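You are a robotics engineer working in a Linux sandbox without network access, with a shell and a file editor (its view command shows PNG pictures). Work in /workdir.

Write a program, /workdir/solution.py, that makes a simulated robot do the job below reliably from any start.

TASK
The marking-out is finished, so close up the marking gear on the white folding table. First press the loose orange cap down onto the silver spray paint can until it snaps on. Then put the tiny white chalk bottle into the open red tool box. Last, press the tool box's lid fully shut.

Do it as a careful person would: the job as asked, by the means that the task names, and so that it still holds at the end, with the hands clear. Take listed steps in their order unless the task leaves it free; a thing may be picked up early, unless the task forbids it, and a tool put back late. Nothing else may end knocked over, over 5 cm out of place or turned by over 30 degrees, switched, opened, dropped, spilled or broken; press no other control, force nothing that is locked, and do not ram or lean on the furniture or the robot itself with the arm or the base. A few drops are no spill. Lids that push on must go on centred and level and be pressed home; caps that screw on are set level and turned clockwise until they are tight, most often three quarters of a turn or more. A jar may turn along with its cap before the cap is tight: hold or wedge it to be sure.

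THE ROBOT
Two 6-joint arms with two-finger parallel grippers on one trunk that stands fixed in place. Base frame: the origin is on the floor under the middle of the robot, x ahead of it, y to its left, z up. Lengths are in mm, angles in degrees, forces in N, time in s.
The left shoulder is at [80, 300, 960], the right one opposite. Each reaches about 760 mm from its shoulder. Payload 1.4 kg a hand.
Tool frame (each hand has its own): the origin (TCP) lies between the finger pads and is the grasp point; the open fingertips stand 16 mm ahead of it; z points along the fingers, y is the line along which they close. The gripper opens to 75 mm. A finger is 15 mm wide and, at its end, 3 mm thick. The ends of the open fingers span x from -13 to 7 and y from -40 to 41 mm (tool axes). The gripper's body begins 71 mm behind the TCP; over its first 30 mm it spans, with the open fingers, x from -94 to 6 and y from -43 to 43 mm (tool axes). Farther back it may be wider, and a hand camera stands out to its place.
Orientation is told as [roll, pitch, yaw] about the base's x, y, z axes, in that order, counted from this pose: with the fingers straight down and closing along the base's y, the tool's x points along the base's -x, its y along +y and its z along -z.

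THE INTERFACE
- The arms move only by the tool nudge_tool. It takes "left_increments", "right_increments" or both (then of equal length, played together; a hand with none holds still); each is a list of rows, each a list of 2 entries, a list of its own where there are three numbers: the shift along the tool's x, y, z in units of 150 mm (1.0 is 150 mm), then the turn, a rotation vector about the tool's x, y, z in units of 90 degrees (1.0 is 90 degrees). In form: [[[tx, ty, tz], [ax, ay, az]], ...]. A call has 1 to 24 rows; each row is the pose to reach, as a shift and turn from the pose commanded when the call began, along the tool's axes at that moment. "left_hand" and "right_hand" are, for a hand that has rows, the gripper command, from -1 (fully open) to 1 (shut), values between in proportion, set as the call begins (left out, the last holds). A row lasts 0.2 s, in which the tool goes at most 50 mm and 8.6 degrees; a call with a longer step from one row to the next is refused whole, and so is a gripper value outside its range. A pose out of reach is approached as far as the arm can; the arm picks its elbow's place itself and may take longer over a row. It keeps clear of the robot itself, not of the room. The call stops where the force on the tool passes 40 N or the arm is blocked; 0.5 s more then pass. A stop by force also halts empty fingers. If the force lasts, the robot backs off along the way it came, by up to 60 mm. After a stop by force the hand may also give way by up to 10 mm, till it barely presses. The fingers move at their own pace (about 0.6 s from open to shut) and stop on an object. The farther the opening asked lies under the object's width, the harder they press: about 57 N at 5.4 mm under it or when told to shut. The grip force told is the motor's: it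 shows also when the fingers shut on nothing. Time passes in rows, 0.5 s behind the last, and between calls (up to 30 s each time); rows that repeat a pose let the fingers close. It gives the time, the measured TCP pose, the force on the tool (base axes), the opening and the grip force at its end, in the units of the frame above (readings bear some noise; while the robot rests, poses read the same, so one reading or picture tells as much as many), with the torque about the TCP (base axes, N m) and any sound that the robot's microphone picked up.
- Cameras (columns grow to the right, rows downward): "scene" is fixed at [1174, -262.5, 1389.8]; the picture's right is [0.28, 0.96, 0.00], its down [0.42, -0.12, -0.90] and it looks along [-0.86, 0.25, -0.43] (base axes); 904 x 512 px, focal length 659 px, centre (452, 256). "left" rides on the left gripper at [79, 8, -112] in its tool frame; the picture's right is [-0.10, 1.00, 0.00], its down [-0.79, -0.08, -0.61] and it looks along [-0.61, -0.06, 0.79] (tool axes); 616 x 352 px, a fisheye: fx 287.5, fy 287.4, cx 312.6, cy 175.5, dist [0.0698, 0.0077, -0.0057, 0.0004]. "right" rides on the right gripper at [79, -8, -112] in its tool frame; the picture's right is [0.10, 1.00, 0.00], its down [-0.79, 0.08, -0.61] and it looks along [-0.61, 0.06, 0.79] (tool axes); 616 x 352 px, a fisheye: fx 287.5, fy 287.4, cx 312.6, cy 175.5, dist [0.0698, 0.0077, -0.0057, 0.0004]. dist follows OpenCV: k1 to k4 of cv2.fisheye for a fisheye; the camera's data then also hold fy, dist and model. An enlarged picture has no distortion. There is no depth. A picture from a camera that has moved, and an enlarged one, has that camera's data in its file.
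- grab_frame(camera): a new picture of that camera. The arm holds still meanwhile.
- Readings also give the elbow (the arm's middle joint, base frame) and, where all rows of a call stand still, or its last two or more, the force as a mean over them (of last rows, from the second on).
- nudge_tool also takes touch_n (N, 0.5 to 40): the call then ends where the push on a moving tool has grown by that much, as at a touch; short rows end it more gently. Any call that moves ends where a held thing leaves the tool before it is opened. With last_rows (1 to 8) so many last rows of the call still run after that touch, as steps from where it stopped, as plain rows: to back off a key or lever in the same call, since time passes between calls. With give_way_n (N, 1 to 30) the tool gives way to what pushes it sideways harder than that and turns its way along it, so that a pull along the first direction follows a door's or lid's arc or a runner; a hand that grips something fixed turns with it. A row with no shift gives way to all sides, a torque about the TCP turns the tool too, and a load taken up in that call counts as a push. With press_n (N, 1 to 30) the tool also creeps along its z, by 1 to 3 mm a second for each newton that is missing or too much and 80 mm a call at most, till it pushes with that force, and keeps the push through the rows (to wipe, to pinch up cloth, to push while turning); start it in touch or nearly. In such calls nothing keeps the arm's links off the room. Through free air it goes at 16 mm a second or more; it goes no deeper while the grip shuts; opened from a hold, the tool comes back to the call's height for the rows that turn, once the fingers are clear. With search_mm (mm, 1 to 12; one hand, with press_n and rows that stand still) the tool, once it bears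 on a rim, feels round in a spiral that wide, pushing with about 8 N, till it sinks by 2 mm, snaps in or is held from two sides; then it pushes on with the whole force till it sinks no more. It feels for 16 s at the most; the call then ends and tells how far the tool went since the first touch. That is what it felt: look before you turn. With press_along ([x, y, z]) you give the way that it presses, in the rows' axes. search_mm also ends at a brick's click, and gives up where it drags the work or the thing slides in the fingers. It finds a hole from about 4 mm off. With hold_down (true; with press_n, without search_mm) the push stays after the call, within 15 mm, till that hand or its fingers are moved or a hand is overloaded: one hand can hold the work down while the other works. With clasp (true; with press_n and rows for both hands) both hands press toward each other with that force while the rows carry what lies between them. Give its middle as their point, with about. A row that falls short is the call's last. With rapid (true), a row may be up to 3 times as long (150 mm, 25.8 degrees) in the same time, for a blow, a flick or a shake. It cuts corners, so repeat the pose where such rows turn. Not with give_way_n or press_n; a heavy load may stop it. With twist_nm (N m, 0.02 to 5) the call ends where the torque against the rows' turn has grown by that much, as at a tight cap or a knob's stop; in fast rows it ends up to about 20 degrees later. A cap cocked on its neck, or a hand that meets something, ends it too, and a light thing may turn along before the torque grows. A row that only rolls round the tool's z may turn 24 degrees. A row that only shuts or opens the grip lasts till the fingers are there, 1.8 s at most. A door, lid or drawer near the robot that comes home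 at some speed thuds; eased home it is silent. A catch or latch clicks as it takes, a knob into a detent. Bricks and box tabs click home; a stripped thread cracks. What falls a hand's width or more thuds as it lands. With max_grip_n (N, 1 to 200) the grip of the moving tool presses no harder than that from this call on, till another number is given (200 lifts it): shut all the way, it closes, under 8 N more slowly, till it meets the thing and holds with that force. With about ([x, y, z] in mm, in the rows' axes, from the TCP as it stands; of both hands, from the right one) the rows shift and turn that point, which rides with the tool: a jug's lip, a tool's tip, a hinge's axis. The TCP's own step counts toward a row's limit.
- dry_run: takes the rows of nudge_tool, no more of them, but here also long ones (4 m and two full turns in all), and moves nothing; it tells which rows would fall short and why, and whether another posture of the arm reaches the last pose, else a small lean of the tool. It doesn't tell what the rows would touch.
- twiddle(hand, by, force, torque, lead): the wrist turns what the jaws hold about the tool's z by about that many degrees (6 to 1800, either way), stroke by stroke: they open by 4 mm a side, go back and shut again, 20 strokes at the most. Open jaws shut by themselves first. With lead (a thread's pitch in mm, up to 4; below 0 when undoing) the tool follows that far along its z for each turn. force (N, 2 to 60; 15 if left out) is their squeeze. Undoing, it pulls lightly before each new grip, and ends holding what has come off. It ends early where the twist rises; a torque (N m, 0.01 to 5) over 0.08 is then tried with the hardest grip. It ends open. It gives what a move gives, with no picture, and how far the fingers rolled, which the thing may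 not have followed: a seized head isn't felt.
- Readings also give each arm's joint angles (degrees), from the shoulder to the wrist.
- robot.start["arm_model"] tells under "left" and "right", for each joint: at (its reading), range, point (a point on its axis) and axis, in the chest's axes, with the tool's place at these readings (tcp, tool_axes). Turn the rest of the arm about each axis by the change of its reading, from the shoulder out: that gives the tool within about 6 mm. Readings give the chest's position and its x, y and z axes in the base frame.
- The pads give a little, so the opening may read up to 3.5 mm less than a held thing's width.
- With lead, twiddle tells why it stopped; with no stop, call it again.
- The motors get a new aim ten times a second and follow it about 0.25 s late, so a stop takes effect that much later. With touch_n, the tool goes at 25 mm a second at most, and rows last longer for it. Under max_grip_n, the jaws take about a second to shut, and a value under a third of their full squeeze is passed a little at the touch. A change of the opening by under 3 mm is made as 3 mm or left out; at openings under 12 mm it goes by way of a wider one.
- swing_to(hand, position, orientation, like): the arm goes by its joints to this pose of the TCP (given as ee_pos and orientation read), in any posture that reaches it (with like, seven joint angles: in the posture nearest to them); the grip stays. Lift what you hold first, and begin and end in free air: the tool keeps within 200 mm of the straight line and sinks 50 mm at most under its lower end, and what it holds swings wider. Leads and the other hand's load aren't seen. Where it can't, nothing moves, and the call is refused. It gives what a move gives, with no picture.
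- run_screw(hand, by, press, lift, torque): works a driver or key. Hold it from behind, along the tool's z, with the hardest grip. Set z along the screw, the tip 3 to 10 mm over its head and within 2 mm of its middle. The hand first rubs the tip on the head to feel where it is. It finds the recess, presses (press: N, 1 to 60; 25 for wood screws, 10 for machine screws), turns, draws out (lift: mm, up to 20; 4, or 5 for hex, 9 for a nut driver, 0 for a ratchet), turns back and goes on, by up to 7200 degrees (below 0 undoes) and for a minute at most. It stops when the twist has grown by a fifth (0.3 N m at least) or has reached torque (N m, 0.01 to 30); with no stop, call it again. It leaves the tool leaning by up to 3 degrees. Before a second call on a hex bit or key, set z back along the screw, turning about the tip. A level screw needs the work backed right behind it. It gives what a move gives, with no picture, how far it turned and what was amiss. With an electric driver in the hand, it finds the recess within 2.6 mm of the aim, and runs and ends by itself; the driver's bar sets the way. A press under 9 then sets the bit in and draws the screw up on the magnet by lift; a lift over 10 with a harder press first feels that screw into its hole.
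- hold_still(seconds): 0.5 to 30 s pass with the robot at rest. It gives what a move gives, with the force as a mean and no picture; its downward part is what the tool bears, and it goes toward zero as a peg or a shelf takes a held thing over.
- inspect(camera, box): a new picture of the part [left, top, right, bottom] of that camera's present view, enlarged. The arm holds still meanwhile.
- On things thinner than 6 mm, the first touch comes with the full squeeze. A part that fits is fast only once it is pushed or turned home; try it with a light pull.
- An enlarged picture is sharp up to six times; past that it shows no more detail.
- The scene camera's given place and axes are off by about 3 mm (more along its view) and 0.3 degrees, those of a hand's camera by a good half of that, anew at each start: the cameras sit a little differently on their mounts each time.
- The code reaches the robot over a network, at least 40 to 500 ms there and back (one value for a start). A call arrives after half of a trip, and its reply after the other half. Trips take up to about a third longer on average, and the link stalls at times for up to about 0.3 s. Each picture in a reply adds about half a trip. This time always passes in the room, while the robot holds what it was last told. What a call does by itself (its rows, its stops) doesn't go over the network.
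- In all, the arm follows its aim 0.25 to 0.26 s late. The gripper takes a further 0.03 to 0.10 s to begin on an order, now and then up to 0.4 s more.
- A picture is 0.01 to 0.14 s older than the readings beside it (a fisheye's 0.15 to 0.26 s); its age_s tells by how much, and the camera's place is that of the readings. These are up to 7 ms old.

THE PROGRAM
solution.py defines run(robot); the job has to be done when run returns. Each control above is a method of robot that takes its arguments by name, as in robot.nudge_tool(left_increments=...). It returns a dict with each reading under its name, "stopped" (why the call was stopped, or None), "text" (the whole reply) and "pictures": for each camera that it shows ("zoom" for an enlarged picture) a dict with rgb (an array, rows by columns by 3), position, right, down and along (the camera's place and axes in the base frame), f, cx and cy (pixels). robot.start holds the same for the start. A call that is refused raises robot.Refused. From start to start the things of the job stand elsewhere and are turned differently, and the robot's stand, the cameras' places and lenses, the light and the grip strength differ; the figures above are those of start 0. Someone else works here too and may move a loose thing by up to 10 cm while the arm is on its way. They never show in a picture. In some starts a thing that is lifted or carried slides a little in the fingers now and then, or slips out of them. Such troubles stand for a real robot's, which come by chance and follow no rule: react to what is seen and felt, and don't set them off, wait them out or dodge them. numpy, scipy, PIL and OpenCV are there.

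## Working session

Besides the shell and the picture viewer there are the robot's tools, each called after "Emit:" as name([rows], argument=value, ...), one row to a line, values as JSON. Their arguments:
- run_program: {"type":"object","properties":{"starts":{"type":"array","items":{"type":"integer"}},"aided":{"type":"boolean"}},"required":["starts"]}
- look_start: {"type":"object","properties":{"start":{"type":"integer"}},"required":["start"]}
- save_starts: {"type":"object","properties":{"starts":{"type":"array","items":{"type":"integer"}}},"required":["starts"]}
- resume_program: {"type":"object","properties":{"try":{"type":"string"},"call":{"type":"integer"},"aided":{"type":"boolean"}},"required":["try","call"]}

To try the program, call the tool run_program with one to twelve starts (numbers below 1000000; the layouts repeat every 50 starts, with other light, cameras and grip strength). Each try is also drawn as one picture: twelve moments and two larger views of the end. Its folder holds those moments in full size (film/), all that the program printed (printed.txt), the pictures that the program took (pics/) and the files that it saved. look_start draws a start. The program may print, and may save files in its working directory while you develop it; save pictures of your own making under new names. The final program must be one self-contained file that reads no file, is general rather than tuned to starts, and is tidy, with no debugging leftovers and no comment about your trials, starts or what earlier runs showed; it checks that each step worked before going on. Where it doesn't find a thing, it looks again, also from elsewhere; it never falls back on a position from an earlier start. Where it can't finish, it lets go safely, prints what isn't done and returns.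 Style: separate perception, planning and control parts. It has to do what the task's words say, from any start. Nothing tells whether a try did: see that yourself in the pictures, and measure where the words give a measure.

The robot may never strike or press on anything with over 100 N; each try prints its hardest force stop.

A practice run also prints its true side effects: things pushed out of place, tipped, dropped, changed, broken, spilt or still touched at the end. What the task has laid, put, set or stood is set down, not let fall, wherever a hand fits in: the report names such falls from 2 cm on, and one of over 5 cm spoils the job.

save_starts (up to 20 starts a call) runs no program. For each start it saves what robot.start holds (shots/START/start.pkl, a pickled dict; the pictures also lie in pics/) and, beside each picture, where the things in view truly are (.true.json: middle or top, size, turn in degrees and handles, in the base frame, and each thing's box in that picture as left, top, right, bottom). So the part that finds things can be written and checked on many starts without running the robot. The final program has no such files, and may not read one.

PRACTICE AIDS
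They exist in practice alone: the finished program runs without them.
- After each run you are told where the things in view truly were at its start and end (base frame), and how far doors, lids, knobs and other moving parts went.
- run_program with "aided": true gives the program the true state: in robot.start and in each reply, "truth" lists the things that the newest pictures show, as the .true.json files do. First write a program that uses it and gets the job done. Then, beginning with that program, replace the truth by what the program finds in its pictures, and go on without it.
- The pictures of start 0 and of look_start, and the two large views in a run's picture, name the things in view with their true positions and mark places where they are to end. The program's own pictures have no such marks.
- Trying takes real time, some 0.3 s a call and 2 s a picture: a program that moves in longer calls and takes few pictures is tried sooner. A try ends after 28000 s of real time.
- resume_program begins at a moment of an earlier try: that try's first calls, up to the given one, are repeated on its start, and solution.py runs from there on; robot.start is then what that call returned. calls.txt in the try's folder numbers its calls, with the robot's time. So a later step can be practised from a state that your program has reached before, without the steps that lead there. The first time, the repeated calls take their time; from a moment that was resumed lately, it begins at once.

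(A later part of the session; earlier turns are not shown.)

```bash
cd /workdir; sed -n 1,330p src/40_*.py
```

```text
# =============================================================================================
# Planning
# =============================================================================================

# The room asked of a way, the most first, and how fast it must widen to that from a tight start or goal.
TRAVEL_GAPS = ((22.0, 0.15), (12.0, 0.15), (6.0, 0.15), (6.0, 0.04), (6.0, 0.01))
NARROW_GAP = 18.0
LIFT = 25.0
CAP_HOVER, CAPPING_ROOM = 54.0, 8.0
GOOD, HOPELESS = 20.0, -200.0  # merits of a plan: one that needs no bettering, and below which it cannot be done
MOST_FALLS = (30.0, 44.0)  # how far the bottle may sink when let go in the box: if it can be helped, and at all
CLUTTER_HEIGHT = 280.0
JAW_DEPTH = 55.0  # how far behind the tool's origin a thing may reach without meeting the palm
LINE_OF_SIGHT = unit(np.array([-79.0, 0, 112]))  # from a hand's camera to its fingertips, in the tool frame
JOINT_STIFFNESS = np.array([80.0, 80, 80, 10, 10, 10])  # N m per radian
TABLE = Solid.block((100, 1500), (-1500, 1500), (TABLE_Z - 300, TABLE_Z))
TRUNK_FRONT = 168.0
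TRUNK = [Solid.block((-60, TRUNK_FRONT), (-460, 460), (772, 867)), Solid.block((-75, -20), (-28, 28), (849, 1700)),
         *(Solid(np.vstack([circle(52, 849, 12), circle(52, 1005, 12)]) + [80, y, 0]) for y in (-300, 300))]

# How to take a thing: where along its axis, how far short of that axis, the opening and the force;
# and how far back and up the hand goes when it has let go.
Grip = collections.namedtuple("Grip", "height shallow opening force back up")
# How to work the lid: poses while it is gripped, then, opened to release, poses that lower it and leave.
LidPlan = collections.namedtuple("LidPlan", "opening force gripped release loose")


class Arm:
    """Kinematics of one arm, for many postures at once."""

    def __init__(self, model, chest):
        self.moving = [i for i, axis in enumerate(model["axis"]) if np.any(axis)]
        self.home = np.array(model["at"])[self.moving]
        self.points = carry(chest, np.array(model["point"])[self.moving])
        self.axes = unit(np.array(model["axis"])[self.moving] @ chest[:3, :3].T)
        self.tool = chest @ frame(model["tcp"], Rotation.from_matrix(np.array(model["tool_axes"]).T).as_matrix())
        self.limits = np.array(model["range"])[self.moving] + [7, -7]
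        self.limits[2, 0] = 24  # the elbow stays short of its stretched-out singularity
        self.limits[4] += [10, -10]

    def calibrated(self, errors):
        """The arm as it truly is, given the errors in its six joints' readings and in its place."""
        arm = copy.copy(self)
        arm.home = self.home - errors[:6]
        arm.points, arm.tool = self.points + errors[6:], shifted(self.tool, errors[6:])
        return arm

    def modes(self, posture):
        """How the tool shifts (mm) and turns (degrees) with each of those errors."""
        rates = self.rates(self.motions(posture), self.poses(posture)[:, :3, 3])[0] * np.repeat([np.pi / 180, 1], 3)
        return np.c_[rates.T, np.eye(6, 3)]

    def motions(self, postures):
        """How each link has moved from the home posture: an array of postures by links by 4 x 4."""
        postures = np.atleast_2d(postures)
        motion, motions = np.eye(4), []
        for joint, (point, axis) in enumerate(zip(self.points, self.axes)):
            step = np.tile(np.eye(4), (len(postures), 1, 1))
            step[:, :3, :3] = rotation(np.outer(postures[:, joint] - self.home[joint], axis))
            step[:, :3, 3] = point - step[:, :3, :3] @ point
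            motion = motion @ step
            motions.append(motion)
        return np.stack(motions, axis=1)

    def poses(self, postures):
        return self.motions(postures)[:, -1] @ self.tool

    def rates(self, motions, places):
        """For each posture and joint, the shift of a place on the hand and its turn, per radian."""
        axes = np.einsum("njab,jb->nja", motions[..., :3, :3], self.axes)
        points = np.einsum("njab,jb->nja", motions[..., :3, :3], self.points) + motions[..., :3, 3]
        return np.concatenate([np.cross(axes, places[:, None] - points), axes], axis=2)

    def give(self, postures, places, force):
        """The degrees by which the soft joints yield while the hand pushes with a force at a place."""
        levers = self.rates(self.motions(postures), np.atleast_2d(places))[..., :3] / 1000
        return np.degrees(levers @ force / JOINT_STIFFNESS)

    def solve(self, poses, seed=None):
        """Postures for tool poses, and by how much each falls short of its pose: 0 if it reaches it."""
        poses = np.reshape(poses, (-1, 4, 4))
        postures = np.zeros((len(poses), 6)) + ([0, 10, 100, 40, 90, 0] if seed is None else seed)
        if seed is None:
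            turn = bearing((poses[:, :3, 3] - self.points[0]).T) - bearing(self.points[3] - self.points[0])
            postures[:, 0] = self.home[0] + turn * self.axes[0, 2]
        for _ in range(25):
            motions = self.motions(postures)
            now = motions[:, -1] @ self.tool
            miss = np.c_[poses[:, :3, 3] - now[:, :3, 3],
                         3 * rotation_vector(poses[:, :3, :3] @ now[:, :3, :3].transpose(0, 2, 1))]
            if np.abs(miss).max() < 0.05:
                break
            rates = self.rates(motions, now[:, :3, 3]) * np.repeat([np.pi / 180, 3], 3)
            step = np.linalg.solve(rates @ rates.transpose(0, 2, 1) + 0.02 * np.eye(6), rates @ miss[..., None])[..., 0]
            step *= np.minimum(1, 25 / (np.abs(step).max(axis=1, keepdims=True) + 1e-9))
            postures = np.clip(postures + step, *self.limits.T)
        return postures, np.maximum(np.abs(miss).max(axis=1) - 0.5, 0)

    def slack(self, postures):
        """Degrees left before the nearest joint limit; those of a stretched elbow give little way and count less."""
        low, high = self.limits.T
        return np.minimum((postures - low) * [1, 1, 0.4, 1, 1, 1], high - postures).min(axis=-1)

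    def limbs(self):
        """Balls (x, y, z, radius) that fill the links before the hand, at the home posture, by link."""
        shoulder, elbow, wrist = self.points[1:4]
        knee = elbow + 58 * unit(np.cross(wrist - elbow, self.axes[2])) + 14 * unit(wrist - elbow)
        return {1: np.c_[np.linspace(shoulder, elbow, 7)[4:], np.full(3, 44.0)],
                2: np.c_[np.linspace(knee, wrist, 10), [46, 40, 37, 35, 35, 35, 35, 36, 40, 44]]}


def hand_balls(opening):
    """Balls (x, y, z, radius) that fill the hand, in the tool frame."""
    balls = []
    for side in (-1, 1):
        for z, rear, radius in ((13, -6, 2.5), (6, -11, 3), (-2, -18, 4), (-11, -27, 5.5), (-22, -36, 7),
                                (-35, -48, 9), (-49, -62, 11), (-61, -84, 12)):
            balls += [(x, side * (opening / 2 + radius), z, radius)
                      for x in np.linspace(rear, 7 - radius, 2 + int(-rear / (radius + 5)))]
    balls += [(x, y, -80, 20) for x in (-76, -44, -12) for y in (-27, 0, 27)]
    balls += [(-44, 0, z, 32) for z in (-115, -140, -165, -190, -212)]
    balls += [(-84, 0, -104, 15), (-95, 0, -168, 36), (-116, 0, -168, 36), (-110, 0, -185, 25)]
    balls += [(x, 0, -113, 9) for x in (-5, 10, 25, 40, 55)] + [(82, y, -115, 18) for y in (-8, 8)]
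    return np.array(balls, float)


def clutter(box):
    """Places beside and behind the box that the cameras have not checked: the arms keep out of them."""
    x, y = box.state[:2]
    height = (TABLE_Z, TABLE_Z + CLUTTER_HEIGHT)
    return [Solid.block((x - 280, 1500), (-1500, y - BOX_HALF_WIDTH - 95), height),
            Solid.block((x - 50, 1500), (y + BOX_HALF_WIDTH + 170, 1500), height),
            Solid.block((x + BOX_HALF_DEPTH + 30, 1500), (-1500, 1500), (TABLE_Z, TABLE_Z + BOX_HEIGHT))]


def unsurveyed(box):
    """Where the can may stand as long as it has not been found."""
    return Solid.block((165, box.state[0] - BOX_HALF_DEPTH - 10), (-400, 450), (TABLE_Z, TABLE_Z + CAN_HEIGHT))


def arm_balls(hand, posture):
    """The larger balls of an arm at a posture, in the base frame."""
    space = Space(hand.arm, hand_balls(hand.opening), [])
    return np.c_[space.centres(posture)[0], space.radii][space.radii >= 9]


class Space:
    """The room that one arm, with its load, has among placed solids and the other arm's balls."""

    def __init__(self, arm, hand, solids, balls=None):
        self.arm, self.others = arm, balls
        self.parts = {**arm.limbs(), 5: np.c_[carry(arm.tool, hand[:, :3]), hand[:, 3]]}
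        self.radii = np.concatenate([part[:, 3] for part in self.parts.values()])
        self.planes = [(solid.planes @ inverse(pose)).astype(np.float32) for pose, solid in solids]
        self.random = np.random.default_rng(0)

    def centres(self, postures):
        motions = self.arm.motions(postures)
        return np.concatenate([part[:, :3] @ motions[:, link, :3, :3].transpose(0, 2, 1) + motions[:, link, None, :3, 3]
                               for link, part in self.parts.items()], axis=1)

    def gaps(self, postures):
        """For each posture the least distance to anything."""
        centres = self.centres(postures)
        return np.concatenate([self.ball_gaps(centres[first:first + 40]).min(axis=1)
                               for first in range(0, len(centres), 40)])

    def ball_gaps(self, centres):
        flat = np.ascontiguousarray(centres.reshape(-1, 3).T, np.float32)
        nearest = np.full(flat.shape[1], 200.0, np.float32)
        for planes in self.planes:
            nearest = np.minimum(nearest, (planes[:, :3] @ flat + planes[:, 3:]).max(axis=0))
        if self.others is not None:
            places = self.others[:, :3].astype(np.float32)
            squares = (places ** 2).sum(axis=1)[:, None] - 2 * places @ flat + (flat ** 2).sum(axis=0)
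            nearest = np.minimum(nearest, (np.sqrt(np.abs(squares)) - self.others[:, 3:] - 15).min(axis=0))
        return nearest.reshape(len(centres), -1) - self.radii

    def line(self, one, other, spacing=8.0):
        """Postures from one to the other, so close together that no ball moves farther than the spacing."""
        centres = self.centres(np.linspace(one, other, 4))
        length = np.linalg.norm(np.diff(centres, axis=0), axis=2).max(axis=1).sum()
        return np.linspace(one, other, 2 + int(length / spacing))

    def route(self, start, goal, gap, widening, rounds=1200):
        """Corner postures of a free way, or None. Near a tight start or goal less room is asked for."""
        ends = self.centres([start, goal])
        end_gaps = self.gaps([start, goal])[:, None] - 1.5

        def free_part(one, other):
            postures = self.line(one, other)
            for first in range(0, len(postures), 12):
                centres = self.centres(postures[first:first + 12])
                asked = (end_gaps + widening * np.linalg.norm(centres[:, None] - ends, axis=3)).min(axis=1)
                blocked = (self.ball_gaps(centres) < np.minimum(asked, gap)).any(axis=1)
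                if blocked.any():
                    return postures[:first + blocked.argmax()]
            return postures

        def joins(one, other):
            part = free_part(one, other)
            return len(part) > 0 and np.allclose(part[-1], other)

        def grow(tree, target):
            way = min(tree, key=lambda w: np.linalg.norm((w[-1] - target) * [2, 2, 1.5, 1, 0.7, 0.5]))
            part = free_part(way[-1], target)
            if len(part) < 3:
                return None
            tree.append(way + [part[-1]])
            return tree[-1]

        if joins(start, goal):
            return [start, goal]
        trees = [[start]], [[goal]]
        for attempt in range(rounds):
            near, far = trees[attempt % 2], trees[1 - attempt % 2]
            out = grow(near, self.somewhere_near(near[self.random.integers(len(near))][-1]))
            back = out and grow(far, out[-1])
            if back and np.allclose(back[-1], out[-1]):
                way = out + back[-2::-1]
                return self.straightened(way[::-1] if attempt % 2 else way, joins)
        return None

    def somewhere_near(self, posture):
        """A posture picked at random: the joints turned, or the tool moved, mostly upward."""
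        size = self.random.choice([0.1, 0.3, 1.0])
        if self.random.random() < 0.5:
            return np.clip(posture + size * self.random.normal(0, [10, 15, 20, 30, 20, 20]), *self.arm.limits.T)
        pose = self.arm.poses(posture)[0]
        pose = frame(pose[:3, 3] + size * self.random.normal([-10, 0, 70], 70),
                     rotation(size * self.random.normal(0, 15, 3)) @ pose[:3, :3])
        return self.arm.solve(pose, posture)[0][0]

    @staticmethod
    def straightened(way, joins):
        """Drop the corners that are not needed and pull the others in."""
        for share in (1, 0.5, 1, 0.3):
            i = 1
            while i < len(way) - 1:
                inner = way[i] + share * ((way[i - 1] + way[i + 1]) / 2 - way[i])
                if joins(way[i - 1], inner) and joins(inner, way[i + 1]):
                    way[i:i + 1] = [] if share == 1 else [inner]
                    i -= share == 1
                i += 1
        return way


def backed(pose, distance):
    return pose @ frame([0, 0, -distance])


def raised(pose, height):
    return shifted(pose, height * UP)


def retreated(pose, grip):
    return raised(backed(pose, grip.back), grip.up)


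def bettered(rate, options, play, rounds=24):
    """The best merit and option: of those given, and, until one is good, of ever closer variants of the best."""
    random = np.random.default_rng(0)
    for share in 0.9 ** np.arange(rounds):
        merits = rate(options)
        best = options[np.argsort(-merits)[:24]]
        if merits.max() > GOOD:
            break
        variants = np.repeat(best, 10, axis=0) + random.normal(0, share * play, (10 * len(best), len(play)))
        options = np.vstack([best, variants])
    return merits.max(), best[0]


class Goals:
    """Poses at which a thing may be set down, lowered from the hover height and spun by so many degrees at most.

    Each of them has its cost in merit. The arm needs the least gap there.
    """

    floor, play = TABLE_Z, np.array([0, 6.0])

    def __init__(self, poses, hover=LIFT, spin=180, costs=0.0, least_gap=3.0):
        self.poses = np.reshape(poses, (-1, 4, 4))
        self.costs = np.broadcast_to(costs, len(self.poses))
        self.hover, self.spin, self.least_gap = hover, spin, least_gap

    def options(self):
        """Rows that each stand for a way to set the thing down: a pose's number, and a spin about its axis."""
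        spins = [spin for spin in range(-180, 180, 15) if abs(spin) <= self.spin]
        options = list(itertools.product(range(len(self.poses)), spins))
        return np.pad(np.array(options, float).reshape(-1, 2), ((0, 0), (0, len(self.play) - 2)))

    def chosen(self, options):
        """The thing's pose for each of the options, and what that costs in merit."""
        numbers = options[:, 0].astype(int)
        poses = self.poses[numbers]
        poses[:, :3, :3] = poses[:, :3, :3] @ rotation(np.outer(np.clip(options[:, 1], -self.spin, self.spin), UP))
        return poses, self.costs[numbers]


class BoxFloor(Goals):
    """Anywhere on the box's floor. Where room is short, the thing may be let go leaning, or a little above it.

    Even if it topples, its middle then sinks by the most fall only. It goes in as it was found: upright or lying.
    """

    floor, play = TABLE_Z + BOX_FLOOR, np.array([0, 8.0, 18, 18, 6, 6, 7])

    def __init__(self, scene, thing, most_fall):
        box, found = scene.box, copy.copy(thing).put(scene.held_from) if thing is scene.held else thing
        middles = carry(box.pose, lattice((-50, 50, 3), (-130, 130, 5), (BOX_FLOOR, BOX_FLOOR, 1)))
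        poses = [one.pose for one in thing.lying()[::2]] if found.on_its_side else [type(thing)(0, 0).pose]
        super().__init__([shifted(pose, middle - TABLE_Z * UP - pose[:3, 2] * [1, 1, 0] * thing.height / 2)
                          for middle in middles for pose in poses])
        self.box, self.thing, self.most_fall = box, thing, most_fall

    def chosen(self, options):
        poses, _ = super().chosen(options)
        shifts, leans = (np.c_[options[:, first:first + 2], np.zeros(len(poses))] for first in (2, 4))
        middles = poses[:, :3, 3] + poses[:, :3, 2] * self.thing.height / 2 + shifts
        poses[:, :3, :3] = rotation(leans) @ poses[:, :3, :3]
        extents = self.thing.extents(poses[:, :3, 2] @ self.box.pose[:3, :3])
        heights = np.clip(self.most_fall + self.thing.radius - extents[:, 2], 0, np.abs(options[:, 6]))
        middles[:, 2] = self.floor + extents[:, 2] + heights
        poses[:, :3, 3] = middles - poses[:, :3, 2] * self.thing.height / 2
        reaches = np.abs(carry(inverse(self.box.pose), middles)) + extents
        excess = (reaches[:, :2] - [BOX_HALF_DEPTH - 14, BOX_HALF_WIDTH - 14]).max(axis=1)
        return poses, (0.2 * np.linalg.norm(leans, axis=1) + 0.15 * heights + 0.3 * np.maximum(heights - 12, 0)
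                       + (excess > 0) * (excess - 2 * HOPELESS))
```

```bash
cd /workdir; sed -n 330,660p src/40_*.py; cat dev/lidh.py
```

```text
class Planner:
    """Chooses poses and ways for one hand. Plans assume that the other arm is parked; ways take it as it is."""

    def __init__(self, scene, hand, other):
        self.scene, self.hand, self.other = scene, hand, other
        self.side = np.sign(hand.arm.points[0, 1])
        # The robot keeps the arm off its trunk by the readings, however they err.
        self.by_readings = Space(hand.stated_arm, hand_balls(0), [(np.eye(4), solid) for solid in TRUNK])

    def parking(self, side=None):
        side = side or self.side
        return aimed([260, side * 325, 1065], -side * 15, 32)

    def space(self, things=None, opening=None, present=False, wary=True):
        """The room among the things. The present room has the other arm as it is and the hand's load."""
        scene, other = self.scene, self.other
        fixed = [TABLE, *TRUNK]
        if wary:
            fixed += clutter(scene.box) + ([unsurveyed(scene.box)] if scene.can in scene.lost else [])
        solids = [(np.eye(4), solid) for solid in fixed]
        solids += [part for thing in (self.others() if things is None else things) for part in thing.obstacles()]
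        posture = other.posture if present else other.arm.solve(self.parking(-self.side))[0]
        balls = hand_balls(self.hand.opening if opening is None else opening)
        if present and self.hand.grasp is not None:
            balls = np.vstack([balls, scene.held.skin(self.hand.grasp)])
        return Space(self.hand.arm, balls, solids, arm_balls(other, posture))

    def others(self, *things):
        """The obstacles besides the given things. What has been lost still counts where it was."""
        scene = self.scene
        known = {scene.box, *scene.standing(), *scene.lost & scene.fallen}
        return [thing for thing in scene.things if thing in known and thing not in things]

    def rated(self, spaces, tracks, least_gap=3.0):
        """The merit of each track of poses, each pose in its own space; the more hopeless the more is amiss.

        Room and slack in the joints count for it, and nearness to a pose that has given trouble against it.
        """
        tracks = np.asarray(tracks)
        gaps, slacks, merits = np.full((3, len(tracks)), 40.0)
        alive, postures = np.arange(len(tracks)), None
        for index, space in enumerate(spaces):
            if len(alive):
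                postures, misses = space.arm.solve(tracks[alive, index], postures)
                gaps[alive] = np.min([gaps[alive], space.gaps(postures), self.by_readings.gaps(postures)], axis=0)
                slacks[alive] = np.minimum(slacks[alive], space.arm.slack(postures))
                amiss = misses + np.maximum(least_gap - gaps[alive], 0)
                merits[alive] = HOPELESS - amiss - 5 * (len(spaces) - index)
                alive, postures = alive[amiss == 0], postures[amiss == 0]
        merits[alive] = 25 * -np.expm1(-gaps[alive] / 10) + 14 * -np.expm1(-slacks[alive] / 6)
        for pose in self.hand.shunned:
            unlike = (((tracks - pose)[..., :3, :] / [0.5, 0.5, 0.5, 60]) ** 2).sum(axis=(2, 3))
            merits -= 12 * np.exp(-unlike.min(axis=1))
        return merits

    def way(self, goal):
        """Tool poses along a free way to the goal, as a roomy leg and the narrow one that may follow; or None."""
        space, start = self.space(present=True), self.hand.posture
        postures, misses = space.arm.solve(goal)
        for gap, widening in () if misses[0] else TRAVEL_GAPS:
            corners = space.route(start, postures[0], gap, widening)
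            if corners:
                postures = np.vstack([space.line(a, b, 20)[1:] for a, b in zip(corners, corners[1:])])
                roomy = np.flatnonzero(space.gaps(postures) > NARROW_GAP)
                return np.split(space.arm.poses(postures), [roomy[-1] + 1 if len(roomy) else len(postures)])
        return None

    def rise(self):
        """A pose above all that stands on the table, reached in a straight line: upward, or else drawing back too.

        None if the box is in the way.
        """
        start = self.hand.pose
        space = self.space(present=True, wary=False)
        height = max(TABLE_Z + CAN_HEIGHT + 65 - start[2, 3], 0)
        across = np.cross(start[:3, 3] - self.hand.arm.points[0], UP)
        options = list(itertools.product((0, 50, 100), range(0, 50, 10)))
        ends = [frame(start[:3, 3] - back * start[:3, 2] * [1, 1, 0] + height * UP,
                      rotation(lean * unit(across)) @ start[:3, :3]) for back, lean in options]
        tracks = [[between(start, end, share) for share in np.linspace(0.2, 1, 5)] for end in ends]
        least_gap = min(space.gaps(self.hand.posture)[0] - 2, 15)
        merits = self.rated([space] * 5, tracks, least_gap) - [back + 0.2 * lean for back, lean in options]
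        return ends[merits.argmax()] if merits.max() > HOPELESS else None

    def lift(self):
        """The pose in which the hand has a gripped thing off the table: straight up, or drawn back from an overhang."""
        start, backs = self.hand.pose, np.arange(0, 40, 12)
        ends = np.array([raised(backed(start, back), LIFT - back / 4 + back * start[2, 2]) for back in backs])
        return ends[self.rated([self.space(present=True)], ends[:, None]).argmax()]

    def lookout(self, points, weights):
        """The pose from which the hand's camera sees most of the weighted points, and how well it sees each."""
        places = lattice((200, 480, 5), (self.side * 140, self.side * 320, 3), (1010, 1110, 3))
        poses = np.array([aimed(place, -self.side * turn, lean)
                          for place in places for turn in (0, 25, 50) for lean in (5, 20, 35)])
        space = self.space(present=True)
        postures, misses = space.arm.solve(poses)
        poses = poses[(misses == 0) & (space.gaps(postures) > 35)]
        screens = [part for thing in self.scene.standing() for part in thing.obstacles()]
        camera, tool = self.hand.first_view, self.hand.first_pose
        sights = []
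        for pose in poses:
            eye = carry(pose @ inverse(tool), camera.assumed[:3, 3])
            clear = sample(camera.clear, camera.pixels(carry(tool @ inverse(pose), points))[None], cv2.BORDER_CONSTANT)
            nearness = np.minimum(1, 380 / np.linalg.norm(points - eye, axis=1))
            sights.append(clear[0] * nearness * ~behind(eye, points, screens, 0))
        if not sights:
            return None, 0 * weights
        best = np.argmax(np.array(sights) @ weights)
        return poses[best], sights[best]

    def softness(self, poses):
        """What poses lose where a joint would yield too far under a push downward."""
        postures = self.hand.arm.solve(poses)[0]
        return np.maximum(np.abs(self.hand.arm.give(postures, poses[:, :3, 3], -15 * UP)).max(axis=1) - 12, 0)

    def awkwardness(self, poses):
        """What poses lose for an unsuitable lean, for pointing across the arm, and for a steep view of the work."""
        outward = unit((poses[:, :3, 3] - self.hand.arm.points[0]) * [1, 1, 0])
        lean = np.degrees(np.arccos(np.clip(-poses[:, 2, 2], -1, 1)))
        sight = np.degrees(np.arccos(np.clip(-poses[:, 2, :3] @ LINE_OF_SIGHT, -1, 1)))
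        return (0.12 * np.abs(lean - 25) + 4 * np.abs((poses[:, :3, 1] * outward).sum(axis=1))
                + 0.25 * np.maximum(50 - sight, 0))

    def picks(self, thing, grip):
        """Merits and poses of grasps round a thing's axis: the best for each span of leans, best first."""
        first = bearing(thing.axis) if thing.on_its_side else 0.0
        grasps = {lean: backed(aimed(grip.height * UP, 0, lean), grip.shallow) for lean in range(-180, 180, 5)}
        leans = np.array([lean for lean in grasps if thing.skin(inverse(grasps[lean]))[:, 2].min() > -JAW_DEPTH])
        spins = np.array([thing.pose @ frame(axes=rotation((first + spin) * UP)) for spin in range(0, 360, 5)])
        poses = (spins[:, None] @ [grasps[lean] for lean in leans]).reshape(-1, 4, 4)
        leans, poses = np.tile(leans // 10, len(spins))[handy(poses)], poses[handy(poses)]
        tracks = np.stack([poses, backed(poses, 35), backed(poses, 70)], axis=1)
        merits = self.rated([self.space(self.others(thing), grip.opening)] * 3, tracks) - self.awkwardness(poses)
        order = np.argsort(-merits)
        return [(merits[i], poses[i]) for i in order[np.sort(np.unique(leans[order], return_index=True)[1])]]

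    def place(self, thing, grip, grasp, goals):
        """The merit, tool pose and goal of the best way to lower a thing, held with a grasp, and let go of it."""
        spaces = [self.space(self.others(thing), grip.opening)] * 4
        least_gap = goals.least_gap - 3 * (thing is self.scene.held)  # a plan leaves a margin for the grasp's error

        def rate(options):
            resting, costs = goals.chosen(options)
            poses = resting @ inverse(grasp)
            tracks = [poses, raised(poses, goals.hover / 2), raised(poses, goals.hover), retreated(poses, grip)]
            merits = self.rated(spaces, np.stack(tracks, axis=1), least_gap) - self.awkwardness(poses) - costs
            return merits - self.softness(poses) if goals.hover == CAP_HOVER else merits

        options = goals.options()
        options = options[handy(goals.chosen(options)[0] @ inverse(grasp))]
        if not len(options):
            return HOPELESS, None, None
        merit, option = bettered(rate, options, goals.play)
        goal = goals.chosen(option[None])[0][0]
        return merit, goal @ inverse(grasp), goal

    def transfer(self, thing, grip, goals):
        """The merit, grip and grasp pose of the best way to take a thing to one of the goals."""
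        best = HOPELESS, grip, None
        for merit, pose in self.picks(thing, grip):
            if merit > best[0]:
                merits = merit, self.place(thing, grip, inverse(pose) @ thing.pose, goals)[0]
                merit = min(merits) - 0.3 * max(GOOD - max(merits), 0)
                best = (merit, grip, pose) if merit > best[0] else best
        return best

    def box_at(self, angle):
        return ToolBox(*self.scene.box.state[:3], angle)

    def lid_spaces(self, angles, opening):
        """Spaces for a hand that works the lid: without the lid, and at the last angle without the box."""
        box = self.box_at(0)
        box.hulls = [(link, solid) for link, solid in box.hulls if link == 0]
        others = self.others(self.scene.box)
        with_body, without = self.space([*others, box], opening), self.space(others, opening)
        return [with_body if angle > 20 else without for angle in angles]

    def pinch_lid(self):
        """Pinch a side wall of the lid, draw it past its balance, and lower it as it leans on the inner finger.

        At first the hand turns ahead of the lid, so that the pinch helps and the box is not dragged along.
        """
        heading = self.scene.box.state[2]
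        held, leaning = (LID_OPEN, 93, 81, 69, 58), (50, 38, 26, 15, 6)
        lids = {angle: self.box_at(angle).links()[1] for angle in held + leaning}
        options = list(itertools.product((-1, 1), (-6, 0, 6), (60, 68, 76, 84), (90, 98), (-20, 0, 20), (55, 65, 75)))
        tracks = []
        for side, turn, first, middle, last_turn, last in options:
            wall = side * (BOX_HALF_WIDTH - 3)
            track = [aimed(carry(lids[angle], [50 - LID_LENGTH, wall, 0]), heading + turn,
                           np.interp(angle, (58, 81, LID_OPEN), (90, middle, first))) for angle in held]
            for angle in leaning:
                share = np.interp(angle, (leaning[-1], leaning[0]), (1, 0))
                from_tip = np.interp(angle, (6, 40, 58), (13, 31, 38))
                lip = carry(lids[angle], [-LID_LENGTH, wall, 0])
                track.append(aimed(lip, heading + turn + share * (last_turn - turn), 87 + share * (last - 87))
                             @ frame([8 + 0.84 * from_tip, 0, from_tip - 16]))
            tracks.append([backed(track[0], 60), *track, shifted(track[-1], rotation([0, 0, heading]) @ [-38, 0, 0])])
        merits = self.rated(self.lid_spaces([LID_OPEN, *held, *leaning, 0], 40), tracks, 6.0)
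        merits -= [abs(turn) + 0.4 * max(30 + first - middle, 0) + 0.1 * abs(last_turn) + 0.2 * (75 - last)
                   for _, turn, first, middle, last_turn, last in options]
        track = tracks[merits.argmax()]
        return merits.max(), LidPlan(40, 2.5, track[1:2 + len(held)], 25, track[2 + len(held):])

    def take_handle(self):
        """Take the lid by its handle and lead it down."""
        heading = self.scene.box.state[2] + 180
        angles = (LID_OPEN, 92, 79, 66, 53, 40, 27, 15, 4)
        lids = [self.box_at(angle).links()[1] for angle in angles]
        options = list(itertools.product((-40, 0, 40), (-90, 90), (-20, 0, 20), (70, 80, 90, 100), (15, 25, 35, 45)))
        tracks = []
        for along, roll, slant, first, last in options:
            leans = np.interp(angles, (0, 50, LID_OPEN), (last, max(50, last + 10), first))
            track = [backed(aimed(carry(lid, HANDLE + [0, along, 0]), heading, lean, roll)
                            @ frame(axes=rotation([0, slant, 0])), 8) for lid, lean in zip(lids, leans)]
            tracks.append([backed(track[0], 50), *track, backed(track[-1], 40)])
        merits = self.rated(self.lid_spaces([LID_OPEN, *angles, 0], 45), tracks, 6.0)
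        merits -= [0.15 * abs(slant) + 0.2 * (LID_OPEN - first + last) for _, _, slant, first, last in options]
        track = tracks[merits.argmax()]
        return merits.max(), LidPlan(45, 8.0, track[1:-1], 45, track[-1:])

    def press(self, points, under):
        """The merit and pose for bearing with shut fingertips on one of the points, the first ones preferred."""
        outward = bearing(np.mean(points, axis=0) - self.hand.arm.points[0])
        options = list(itertools.product(range(len(points)), (-40, 0, 40), (15, 25, 35, 45, 55)))
        poses = np.array([aimed(points[i], outward + turn, lean) @ frame(-FINGERTIP) for i, turn, lean in options])
        spaces = [self.space(self.others(*under), 0), self.space(opening=0)]
        merits = self.rated(spaces, np.stack([poses, raised(poses, 35)], axis=1), 8.0)
        merits -= self.awkwardness(poses) + self.softness(poses) + [0.5 * i for i, _, _ in options]
        return merits.max(), poses[merits.argmax()]


def handy(poses):
    """Which tool poses close their fingers about level, and do not come from below."""
    slants = np.abs(poses[:, 2, 1])
    return (poses[:, 2, 2] < 0.1) & (slants < slants.min(initial=1) + 0.15)


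def grips_for(thing):
    """The ways to take a thing, the surest first."""
    if isinstance(thing, Bottle):
        return ([Grip(36, 9, 55, 15, 44, 0)] if thing.on_its_side else
                [Grip(42, 0, 55, 15, 44, 0), Grip(67, 3, 44, 15, 0, LIFT), Grip(67, 10, 36, 15, 0, LIFT)])
    return [Grip(38 if isinstance(thing, Cap) else 145, 0, FULL_OPENING, 40, 60, 0)]


def seat(can):
    """The pose of the cap when it is home on the can."""
    return raised(can.pose, CAN_SHOULDER)


def sits_true(cap, can):
    """Whether the cap lies on the can so level and centred that it need only be pressed."""
    return np.linalg.norm(cap.foot - seat(can)[:3, 3]) < 10 and np.linalg.norm(cap.axis - UP) < 0.12


def free_room(thing, others):
    """The room that an upright thing has from the others and from the robot's trunk."""
    return min(thing.room(thing.pose, others), thing.foot[0] - TRUNK_FRONT - thing.radius)


def capping_room(scene, can):
    """The room that the cap has on its way down onto the can."""
    return min(scene.cap.room(raised(seat(can), height), [scene.box]) for height in (0, CAP_HOVER))


def can_spots(scene):
    """The roomiest places for capping the can, among those nearest to where it stood."""
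    others = [thing for thing in scene.standing() if thing is not scene.can]
    for distance in (38, 75, 110):
        cans = [Can(*(scene.home(scene.can) + shift)[:2]) for shift in circle(distance, 0, 16)]
        cans = [can for can in cans if free_room(can, others) > 10 and capping_room(scene, can) > CAPPING_ROOM + 4]
        if cans:
            break
    return Goals([can.pose for can in sorted(cans, key=lambda can: -capping_room(scene, can))[:3]], spin=10)


def home_spots(scene, thing):
    """Places at and close round where a thing stood."""
    places = np.vstack([[0, 0, 0], circle(20, 0, 6)]) + scene.home(thing)
    return Goals([type(thing)(*place[:2]).pose for place in places], spin=10)


def former_spot(scene):
    """Where the held thing was taken from, however narrow it is there; if need be leaning, so that it rocks back."""
    thing, leans = scene.held, np.vstack([[0, 0, 0], circle(4, 0, 8), circle(8, 0, 8), circle(12, 0, 8)])
    middle = carry(scene.held_from, UP * thing.height / 2)
    poses = np.array([turned_about(middle, lean) @ scene.held_from for lean in leans])
    heights = thing.extents(poses[:, :3, 2])[:, 2]
    poses[:, 2, 3] += heights - heights[0]
    return Goals(poses, spin=10, costs=3 * np.linalg.norm(leans, axis=1), least_gap=-12.0)


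def table_spots(scene, thing):
    """The roomiest places for the cap or the bottle near where it stood: upright, or else on its side."""
    kind, others = type(thing), [other for other in scene.standing() if other is not thing]
    places = np.vstack([[0, 0, 0], circle(50, 0, 8), circle(110, 0, 12)]) + scene.home(thing) * [1, 1, 0]
    places = sorted(places, key=lambda place: -min(free_room(kind(*place[:2]), others), 75))
    poses = np.array([shifted(one.pose, place - one.axis * [1, 1, 0] * thing.height / 2)
                      for place in places[:2] for one in [kind(0, 0), *kind.lying()]])
    return Goals(poses, costs=50 * (1 - poses[:, 2, 2]))


def search_points(scene):
    """Places where a small thing may be, each weighted by how much it matters to see it."""
    low, high = scene.zone()
    points = lattice((low[0], high[0], 11), (low[1], high[1], 14), (TABLE_Z + 35, TABLE_Z + 35, 1))
    x, y = scene.box.state[:2]
    weights = np.where(points[:, 0] < x - BOX_HALF_DEPTH, 1.0, 0.25) * np.exp(-((points[:, 1] - y - 60) / 310) ** 2)
    for thing in scene.lost & scene.fallen:
        weights += 3 * np.exp(-(((points - thing.foot)[:, :2] / 170) ** 2).sum(axis=1))
    return points, weights


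def lid_spots(box):
    """Places on the shut lid to press on, far from the hinge first."""
    lid = ToolBox(*box.state[:3], 0).links()[1]
    return carry(lid, [(x, y, LID_DEPTH) for x in (-180, -140) for y in (-60, 60, -130, 130) if x < -150 or abs(y) > 99]
                 + [(-100, y, LID_DEPTH) for y in (-140, 140)])


def holding(pose, grasp, goal):
    """The tool pose nearest to the given one that has a thing, held with this grasp, on the goal's foot and axis."""
    axis, wanted = (pose @ grasp)[:3, 2], goal[:3, 2]
    swing = np.cross(axis, wanted)
    axes = rotation(unit(swing) * np.degrees(np.arctan2(np.linalg.norm(swing), axis @ wanted))) @ pose[:3, :3]
    return frame(goal[:3, 3] - axes @ grasp[:3, 3], axes)


import sys; sys.path.insert(0,'/workdir')
from devlib import *
for run in sys.argv[1:]:
    st,LOG=pickle.load(open(f'/workdir/runs/{run}/log.pkl','rb')); T={}; on=None; print(run)
    for i,(n,a,r) in enumerate(LOG,1):
        for t in r.get('truth',[]) or []: T[t['name']]=t
        if a.get('max_grip_n')==8.0: on='left' if 'left_hand' in a else 'right'; k=0
        if on and n=='nudge_tool':
            b=T['tool box']; l=T['tool box lid']; R=rotation([0,0,b['yaw']+90]); v=R.T@(np.array(l['centre'])-b['centre'])+[0,0,61]-HINGE
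            ang=np.degrees(np.arctan2(v[2],-v[0]))-21.6
            box=ToolBox(*b['centre'][:2],b['yaw']+90,ang); P=tool_of(r,on)
            print('  ',i,a[on+'_increments'][0],'box',b['centre'][:2],f'lid {ang:.0f}','tcp',P[:3,3],'handle',carry(box.links()[1],HANDLE),'in tool',carry(inverse(P),carry(box.links()[1],HANDLE)),'w',r[on+'_grip_width'],'F',r[on+'_ft_force'],bool(r['stopped']))
            k+=1
            if k>3: on=None
```

```bash
cd /workdir; ls runs | tail -30; python dev/lidh.py $(ls runs | grep -E '^(048|049|050|051)' ) 2>&1 | cut -c1-260
```

```text
038_start37
038_start38
038_start39
039_start30
040_start32
041_start32
042_start34
043_start32
044_start32
044_start34
044_start39
044_start84
044_start89
045_start134
045_start139
046_start202
046_start209
046_start252
046_start259
047_start202
047_start209
047_start214
047_start302
047_start309
047_start359
048_start302
048_start359
049_start359
050_start302
051_start302
048_start302
   178 1 box [570.0, -98.0] lid 104 tcp [ 366.9 -142.4  951.4] handle [ 369.7 -101.5  949.9] in tool [-40.7   2.7   4.8] w 20.9 F [-2.9, -0.3, -0.4] False
   179 10 box [581.0, -97.0] lid 91 tcp [ 401.  -146.3  971.4] handle [ 401.9 -106.4  968.4] in tool [-39.8   3.2   3.2] w 21.0 F [-8.5, -3.0, -0.2] False
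   183 24 box [589.0, -95.0] lid 23 tcp [ 551.6 -139.1  973.1] handle [552.1 -96.9 971.3] in tool [-42.    1.    3.6] w 22.5 F [-2.8, -3.6, -2.8] False
   184 6 box [584.0, -96.0] lid 0 tcp [ 580.  -137.4  940.6] handle [583.6 -96.  935.5] in tool [-41.1  -0.6   7.7] w 21.8 F [-5.5, -2.7, -5.0] False
048_start359
   173 1 box [666.0, -36.0] lid 105 tcp [463.6 -54.5 934.8] handle [466.  -11.4 948.6] in tool [41.8 14.5  9.7] w 21.9 F [-3.0, -1.1, 1.4] False
   174 12 box [684.0, -33.0] lid 97 tcp [494.2 -55.7 951.5] handle [495.3  -9.8 959.9] in tool [45.   8.3  8.9] w 21.1 F [-5.7, 0.6, -2.2] False
   178 24 box [694.0, -31.0] lid 33 tcp [639.2 -70.  972.6] handle [639.3 -26.2 980.9] in tool [44.1  3.1  5.7] w 22.7 F [-7.4, -1.7, -1.0] False
   179 7 box [683.0, -35.0] lid 0 tcp [674.4 -76.  935.5] handle [682.6 -35.  935.5] in tool [38.9  3.9 14.9] w 20.2 F [0.9, -0.6, -0.2] True
049_start359
   275 1 box [667.0, -36.0] lid 105 tcp [465.4 -53.6 934.6] handle [467.  -11.4 948.5] in tool [40.9 14.8  9.1] w 21.8 F [-1.8, -0.5, 0.3] False
   276 12 box [682.0, -33.0] lid 95 tcp [496.4 -56.6 954.3] handle [496.8 -13.5 963.2] in tool [42.4  8.7  7.9] w 21.4 F [-6.5, -1.5, -2.8] False
   280 24 box [691.0, -31.0] lid 27 tcp [645.1 -70.1 968.1] handle [646.8 -27.1 975.7] in tool [42.9  4.3  7. ] w 22.6 F [-4.3, -1.9, -1.8] False
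   281 6 box [683.0, -34.0] lid 0 tcp [671.2 -75.2 938.6] handle [682.6 -34.  935.5] in tool [37.7  5.7 19.6] w 16.2 F [-1.0, 0.7, -0.5] True
050_start302
   211 1 box [572.0, -98.0] lid 105 tcp [ 366.7 -146.   949.4] handle [ 370.  -101.5  948. ] in tool [-44.3   2.5   4.9] w 20.7 F [-3.6, -0.4, 0.2] False
   212 10 box [587.0, -95.0] lid 95 tcp [ 399.2 -149.1  966.9] handle [ 400.8 -104.8  963. ] in tool [-44.2   3.4   4.2] w 20.2 F [-7.1, -6.1, -1.8] False
   216 24 box [620.0, -87.0] lid 38 tcp [ 556.  -138.1  984.4] handle [553.2 -92.8 985.5] in tool [-45.3   2.1  -0.3] w 22.5 F [-7.0, -4.3, -2.6] False
   217 7 box [603.0, -90.0] lid 8 tcp [ 588.2 -134.2  951.9] handle [592.  -90.4 949.2] in tool [-43.6  -1.2   6.3] w 22.3 F [-1.6, -1.9, -2.2] False
051_start302
```

```bash
cd /workdir; cat src/20_*.py
```

```text
# =============================================================================================
# Shapes of the things and of the robot
# =============================================================================================

TABLE_Z = 740.0
CAP_RADIUS, CAP_HEIGHT = 33.0, 56.0
CAN_RADIUS, CAN_SHOULDER, CAN_HEIGHT = 33.0, 166.5, 205.0
BOTTLE_RADIUS, BOTTLE_HEIGHT = 17.0, 75.0
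BOX_HALF_DEPTH, BOX_HALF_WIDTH, BOX_HEIGHT, BOX_FLOOR = 104.0, 200.0, 123.0, 5.0
HINGE = np.array([106.0, 0.0, 124.0])
LID_LENGTH, LID_DEPTH, LID_OPEN = 210.0, 57.0, 105.0
HANDLE = np.array([-106.0, 0.0, 71.0])
FULL_OPENING = 75.0
FINGERTIP = np.array([6.0, 0.0, 16.0])

# A tint weighs red, green and blue so that the sum falls outward across an edge; ANY takes every edge.
ANY = np.zeros(3)
ORANGE = np.array([0.75, -0.15, -0.6])
RED = np.array([0.8, -0.5, -0.3])
BLUE = np.array([-0.9, -0.1, 0.5])
DARK = np.array([-0.33, -0.34, -0.33])


def looks_orange(red, green, blue):
    return (red > 1.5 * green) & (red > 2.3 * blue + 10) & (green - blue > 0.08 * red)


def looks_red(red, green, blue):
    return (red > 1.7 * np.maximum(green, blue) + 8) & (green - blue < 0.1 * red)


def looks_dark_or_red(red, green, blue):
    return (red + green + blue < 220) | looks_red(red, green, blue)


def lattice(*spans):
    return np.array(list(itertools.product(*(np.linspace(*span) for span in spans))))


def rounded_plate(low, high, half_width, radius, height):
    """Points round a rectangle with rounded corners."""
    return np.vstack([circle(radius, height, 16) + [x, y, 0] for x in (low + radius, high - radius)
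                      for y in (radius - half_width, half_width - radius)])


def tray(low, high, half_width, base, rim, wall=5.0):
    """The bottom and four walls of an open box."""
    along, across, upward = (low, high), (-half_width, half_width), (base, rim)
    return [Solid.block(along, across, (base, base + wall * np.sign(rim - base))),
            Solid.block((low, low + wall), across, upward), Solid.block((high - wall, high), across, upward),
            Solid.block(along, (-half_width, wall - half_width), upward),
            Solid.block(along, (half_width - wall, half_width), upward)]


class Thing:
    """A lathed thing. Its state is its foot's place and its tilt (a rotation vector about x and y).

    Marks are the edges that a camera sees of it, as (link, Solid or Hoop, tint), and patches its colours,
    as (link, inner points, colour test). Hulls are what the arm must avoid. Clearness is how well views
    have shown it lately. Fingers that are closer together than its least hold do not carry it safely.
    """

    name, marks, patches, hulls = "", [], [], []
    radius = height = weight = least_hold = clearness = 0.0

    def __init__(self, x, y):
        self.state = np.array([x, y, TABLE_Z, 0.0, 0.0])

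    def links(self, state=None):
        state = self.state if state is None else state
        return [frame(state[:3], rotation([state[3], state[4], 0]))]

    @property
    def expected(self):
        return self.state.copy()

    @property
    def pose(self):
        return self.links()[0]

    @property
    def foot(self):
        return self.pose[:3, 3]

    @property
    def axis(self):
        return self.pose[:3, 2]

    @property
    def middle(self):
        return self.foot + self.axis * self.height / 2

    @property
    def on_its_side(self):
        return abs(self.axis[2]) < 0.7

    @property
    def upright(self):
        return self.axis[2] >= 0.7

    @property
    def perched(self):
        return self.foot[2] > TABLE_Z + CAN_SHOULDER / 2

    @property
    def freedom(self):
        """How far a fit may move each part of the state of a thing that rests on the table or on the can."""
        tilt = 10.0 * (self.on_its_side or self.perched)
        return np.array([15.0, 15.0, 10.0 * self.perched, tilt, tilt])

    def put(self, pose):
        swing = np.cross(UP, pose[:3, 2])
        tilt = unit(swing + [1e-9, 0, 0]) * np.degrees(np.arctan2(np.linalg.norm(swing), pose[2, 2]))
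        self.state = np.r_[pose[:3, 3], tilt[:2]]
        return self

    def rest_on(self, floor):
        """Let go just above a level floor and leaning only a little, the thing rocks back onto its foot."""
        if self.axis[2] > 0.96:
            self.state[2:] = floor, 0, 0

    @classmethod
    def lying(cls):
        """The thing on its side, in each of several directions."""
        return [cls(0, 0).put(frame([0, 0, TABLE_Z + cls.radius], rotation([0, 0, heading]) @ rotation([0, 90, 0])))
                for heading in range(0, 360, 20)]

    def extents(self, axes):
        """How far the thing reaches from its middle along x, y and z, for each of the directions of its axis."""
        return np.abs(axes) * self.height / 2 + self.radius * np.sqrt(np.maximum(1 - axes ** 2, 0))

    def skin(self, pose):
        """Balls (x, y, z, radius) round the inside of the thing's skin, with the thing at a pose."""
        radius, corners = 8.0, self.hulls[0][1].corners
        heights = np.unique(corners[:, 2])
        widths = [corners[corners[:, 2] == z, 0].max() for z in heights]
        rings = [circle(max(np.interp(z, heights, widths) - radius, 0), z, 12)
                 for z in np.linspace(radius, self.height - radius, 3 + int(self.height / 50))]
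        return np.c_[carry(pose, np.vstack(rings)), np.full(12 * len(rings), radius)]

    def room(self, pose, others):
        """The least distance from the thing at a pose to the other things."""
        balls = self.skin(pose)
        return min((((carry(inverse(place), balls[:, :3]) @ solid.planes[:, :3].T + solid.planes[:, 3]).max(axis=1)
                     - balls[:, 3]).min() for other in others for place, solid in other.obstacles()), default=np.inf)

    def screens(self):
        links = self.links()
        return [(links[link], shape) for link, shape, _ in self.marks if isinstance(shape, Solid)]

    def obstacles(self):
        links = self.links()
        return [(links[link], solid) for link, solid in self.hulls]


class Cap(Thing):
    name, radius, height, least_hold = "cap", CAP_RADIUS, CAP_HEIGHT, 26.0
    marks = [(0, Solid.lathed((radius, 0), (radius, height - 1), (radius - 1, height), count=60), ORANGE)]
    patches = [(0, np.vstack([circle(radius - 8, 8, 6), circle(radius - 8, height - 8, 6)]), looks_orange)]
    hulls = [(0, Solid.lathed((radius + 0.5, 0), (radius + 0.5, height), count=16))]


class Can(Thing):
    name, radius, height, weight, least_hold = "can", CAN_RADIUS, CAN_HEIGHT, 4.0, 58.0
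    marks = [(0, Solid.lathed((radius, 0), (radius, CAN_SHOULDER), count=60), ANY),
             (0, Solid.lathed((27.5, CAN_SHOULDER), (11.5, 190.5)), ANY),
             (0, Solid.lathed((6, 190.5), (6, height), count=20), ANY),
             (0, Hoop(radius, CAN_SHOULDER), ANY),
             (0, Hoop(27.5, CAN_SHOULDER, facing=(0.8, 0.6), across=(1, 0)), ANY),
             (0, Hoop(11.5, 190.5, facing=(0.8, 0.6), across=(1, 0)), ANY),
             (0, Hoop(radius, 53.0), ORANGE),
             (0, Hoop(radius, 50.0, across=(0, -1)), ORANGE)]
    hulls = [(0, Solid.lathed((radius + 0.5, 0), (radius + 0.5, CAN_SHOULDER), (7, height), count=16))]


class CappedCan(Can):
    height = CAN_SHOULDER + CAP_HEIGHT - 2
    marks = [Can.marks[0], *Can.marks[-2:],
             (0, Solid.lathed((CAP_RADIUS, CAN_SHOULDER), (CAP_RADIUS, height - 1), (CAP_RADIUS - 1, height), count=60),
              ORANGE)]
    patches = [(link, points + CAN_SHOULDER * UP, test) for link, points, test in Cap.patches]
    hulls = [(0, Solid.lathed((CAN_RADIUS + 0.5, 0), (CAN_RADIUS + 0.5, height), count=16))]


class Bottle(Thing):
    name, radius, height, least_hold = "bottle", BOTTLE_RADIUS, BOTTLE_HEIGHT, 13.5
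    marks = [(0, Solid.lathed((15, 0), (radius, 2.5), (radius, 49), (15.5, 54), (11, 58.5), count=30), ANY),
             (0, Solid.lathed((11, 59), (11, 74), (10, height), count=24), ANY),
             (0, Hoop(radius, 39.5), BLUE),
             (0, Hoop(radius, 27.0, across=(0, -1)), BLUE)]
    hulls = [(0, Solid.lathed((radius, 0), (radius, 52), (11, height), count=12))]


class ToolBox(Thing):
    """Its state is x, y, the heading from its front toward its hinge, and the lid's angle."""

    name, height = "tool box", BOX_HEIGHT + LID_LENGTH
    freedom = np.array([20.0, 20.0, 8.0, 0])
    marks = [(0, Solid(np.vstack([rounded_plate(inset - BOX_HALF_DEPTH, BOX_HALF_DEPTH - inset,
                                                BOX_HALF_WIDTH - inset, 12, z)
                                  for inset, z in ((4, 0), (1, 5), (1, BOX_HEIGHT))])), DARK),
             (1, Solid(np.vstack([rounded_plate(inset - LID_LENGTH, -2 - inset, BOX_HALF_WIDTH - inset, 12, z)
                                  for inset, z in ((0, 0), (1, LID_DEPTH - 10), (4, LID_DEPTH - 3),
                                                   (11, LID_DEPTH))])), RED)]
    patches = [(0, lattice((-85, 85, 2), (-180, 180, 5), (20, 100, 2)), looks_dark_or_red),
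               (1, lattice((-190, -25, 4), (-180, 180, 7), (10, 45, 2)), looks_red)]
    hulls = ([(0, solid) for solid in tray(-BOX_HALF_DEPTH, BOX_HALF_DEPTH, BOX_HALF_WIDTH, 0, BOX_HEIGHT)]
             + [(0, Solid.block((-BOX_HALF_DEPTH - 7, -BOX_HALF_DEPTH), (-160, 160), (0, BOX_HEIGHT)))]
             + [(1, solid) for solid in tray(-LID_LENGTH, -2, BOX_HALF_WIDTH, LID_DEPTH, 0)]
             + [(1, Solid.block((-LID_LENGTH - 10, -LID_LENGTH), (-135, 135), (-8, 35))),
                (1, Solid([(HANDLE[0] + x, side * y, z) for x in (-11, 11) for side in (-1, 1)
                           for y, z in ((85, LID_DEPTH), (65, HANDLE[2] + 6))]))])

    def __init__(self, x, y, heading=0.0, angle=LID_OPEN):
        self.state = np.array([x, y, heading, angle], float)

    @property
    def angle(self):
        return self.state[3]

    @angle.setter
    def angle(self, angle):
        self.state[3] = angle

    def contains(self, thing):
        x, y, _ = carry(inverse(self.pose), thing.middle)
        return abs(x) < BOX_HALF_DEPTH and abs(y) < BOX_HALF_WIDTH

    def links(self, state=None):
        x, y, heading, angle = self.state if state is None else state
        body = frame([x, y, TABLE_Z], rotation([0, 0, heading]))
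        return [body, body @ frame(HINGE, rotation([0, angle, 0]))]


def finger_corners(opening):
    """Both fingers as convex pieces in the tool frame: the blade and the shelf that carries it."""
    blade = np.array([(6, 0, 16), (-8, 0, 16), (6, 3, 16), (-8, 3, 16),
                      (7, 0, -55), (7, 24, -55), (-62, 0, -48), (-62, 22, -55)], float)
    shelf = np.array([(x, y, z) for x, z in ((7, -55), (7, -72), (-94, -57), (-94, -72), (-55, -45))
                      for y in (0, 24)], float)
    return [(piece + [0, opening / 2, 0]) * [1, side, 1] for side in (-1, 1) for piece in (blade, shelf)]


def gripper_solids(opening):
    return [Solid(piece) for piece in finger_corners(opening)] + [
        Solid.block((-94, 7), (-43, 43), (-100, -60)), Solid.block((-75, -13), (-31, 31), (-275, -100)),
        Solid.block((-143, -75), (-32, 32), (-203, -134))]
```

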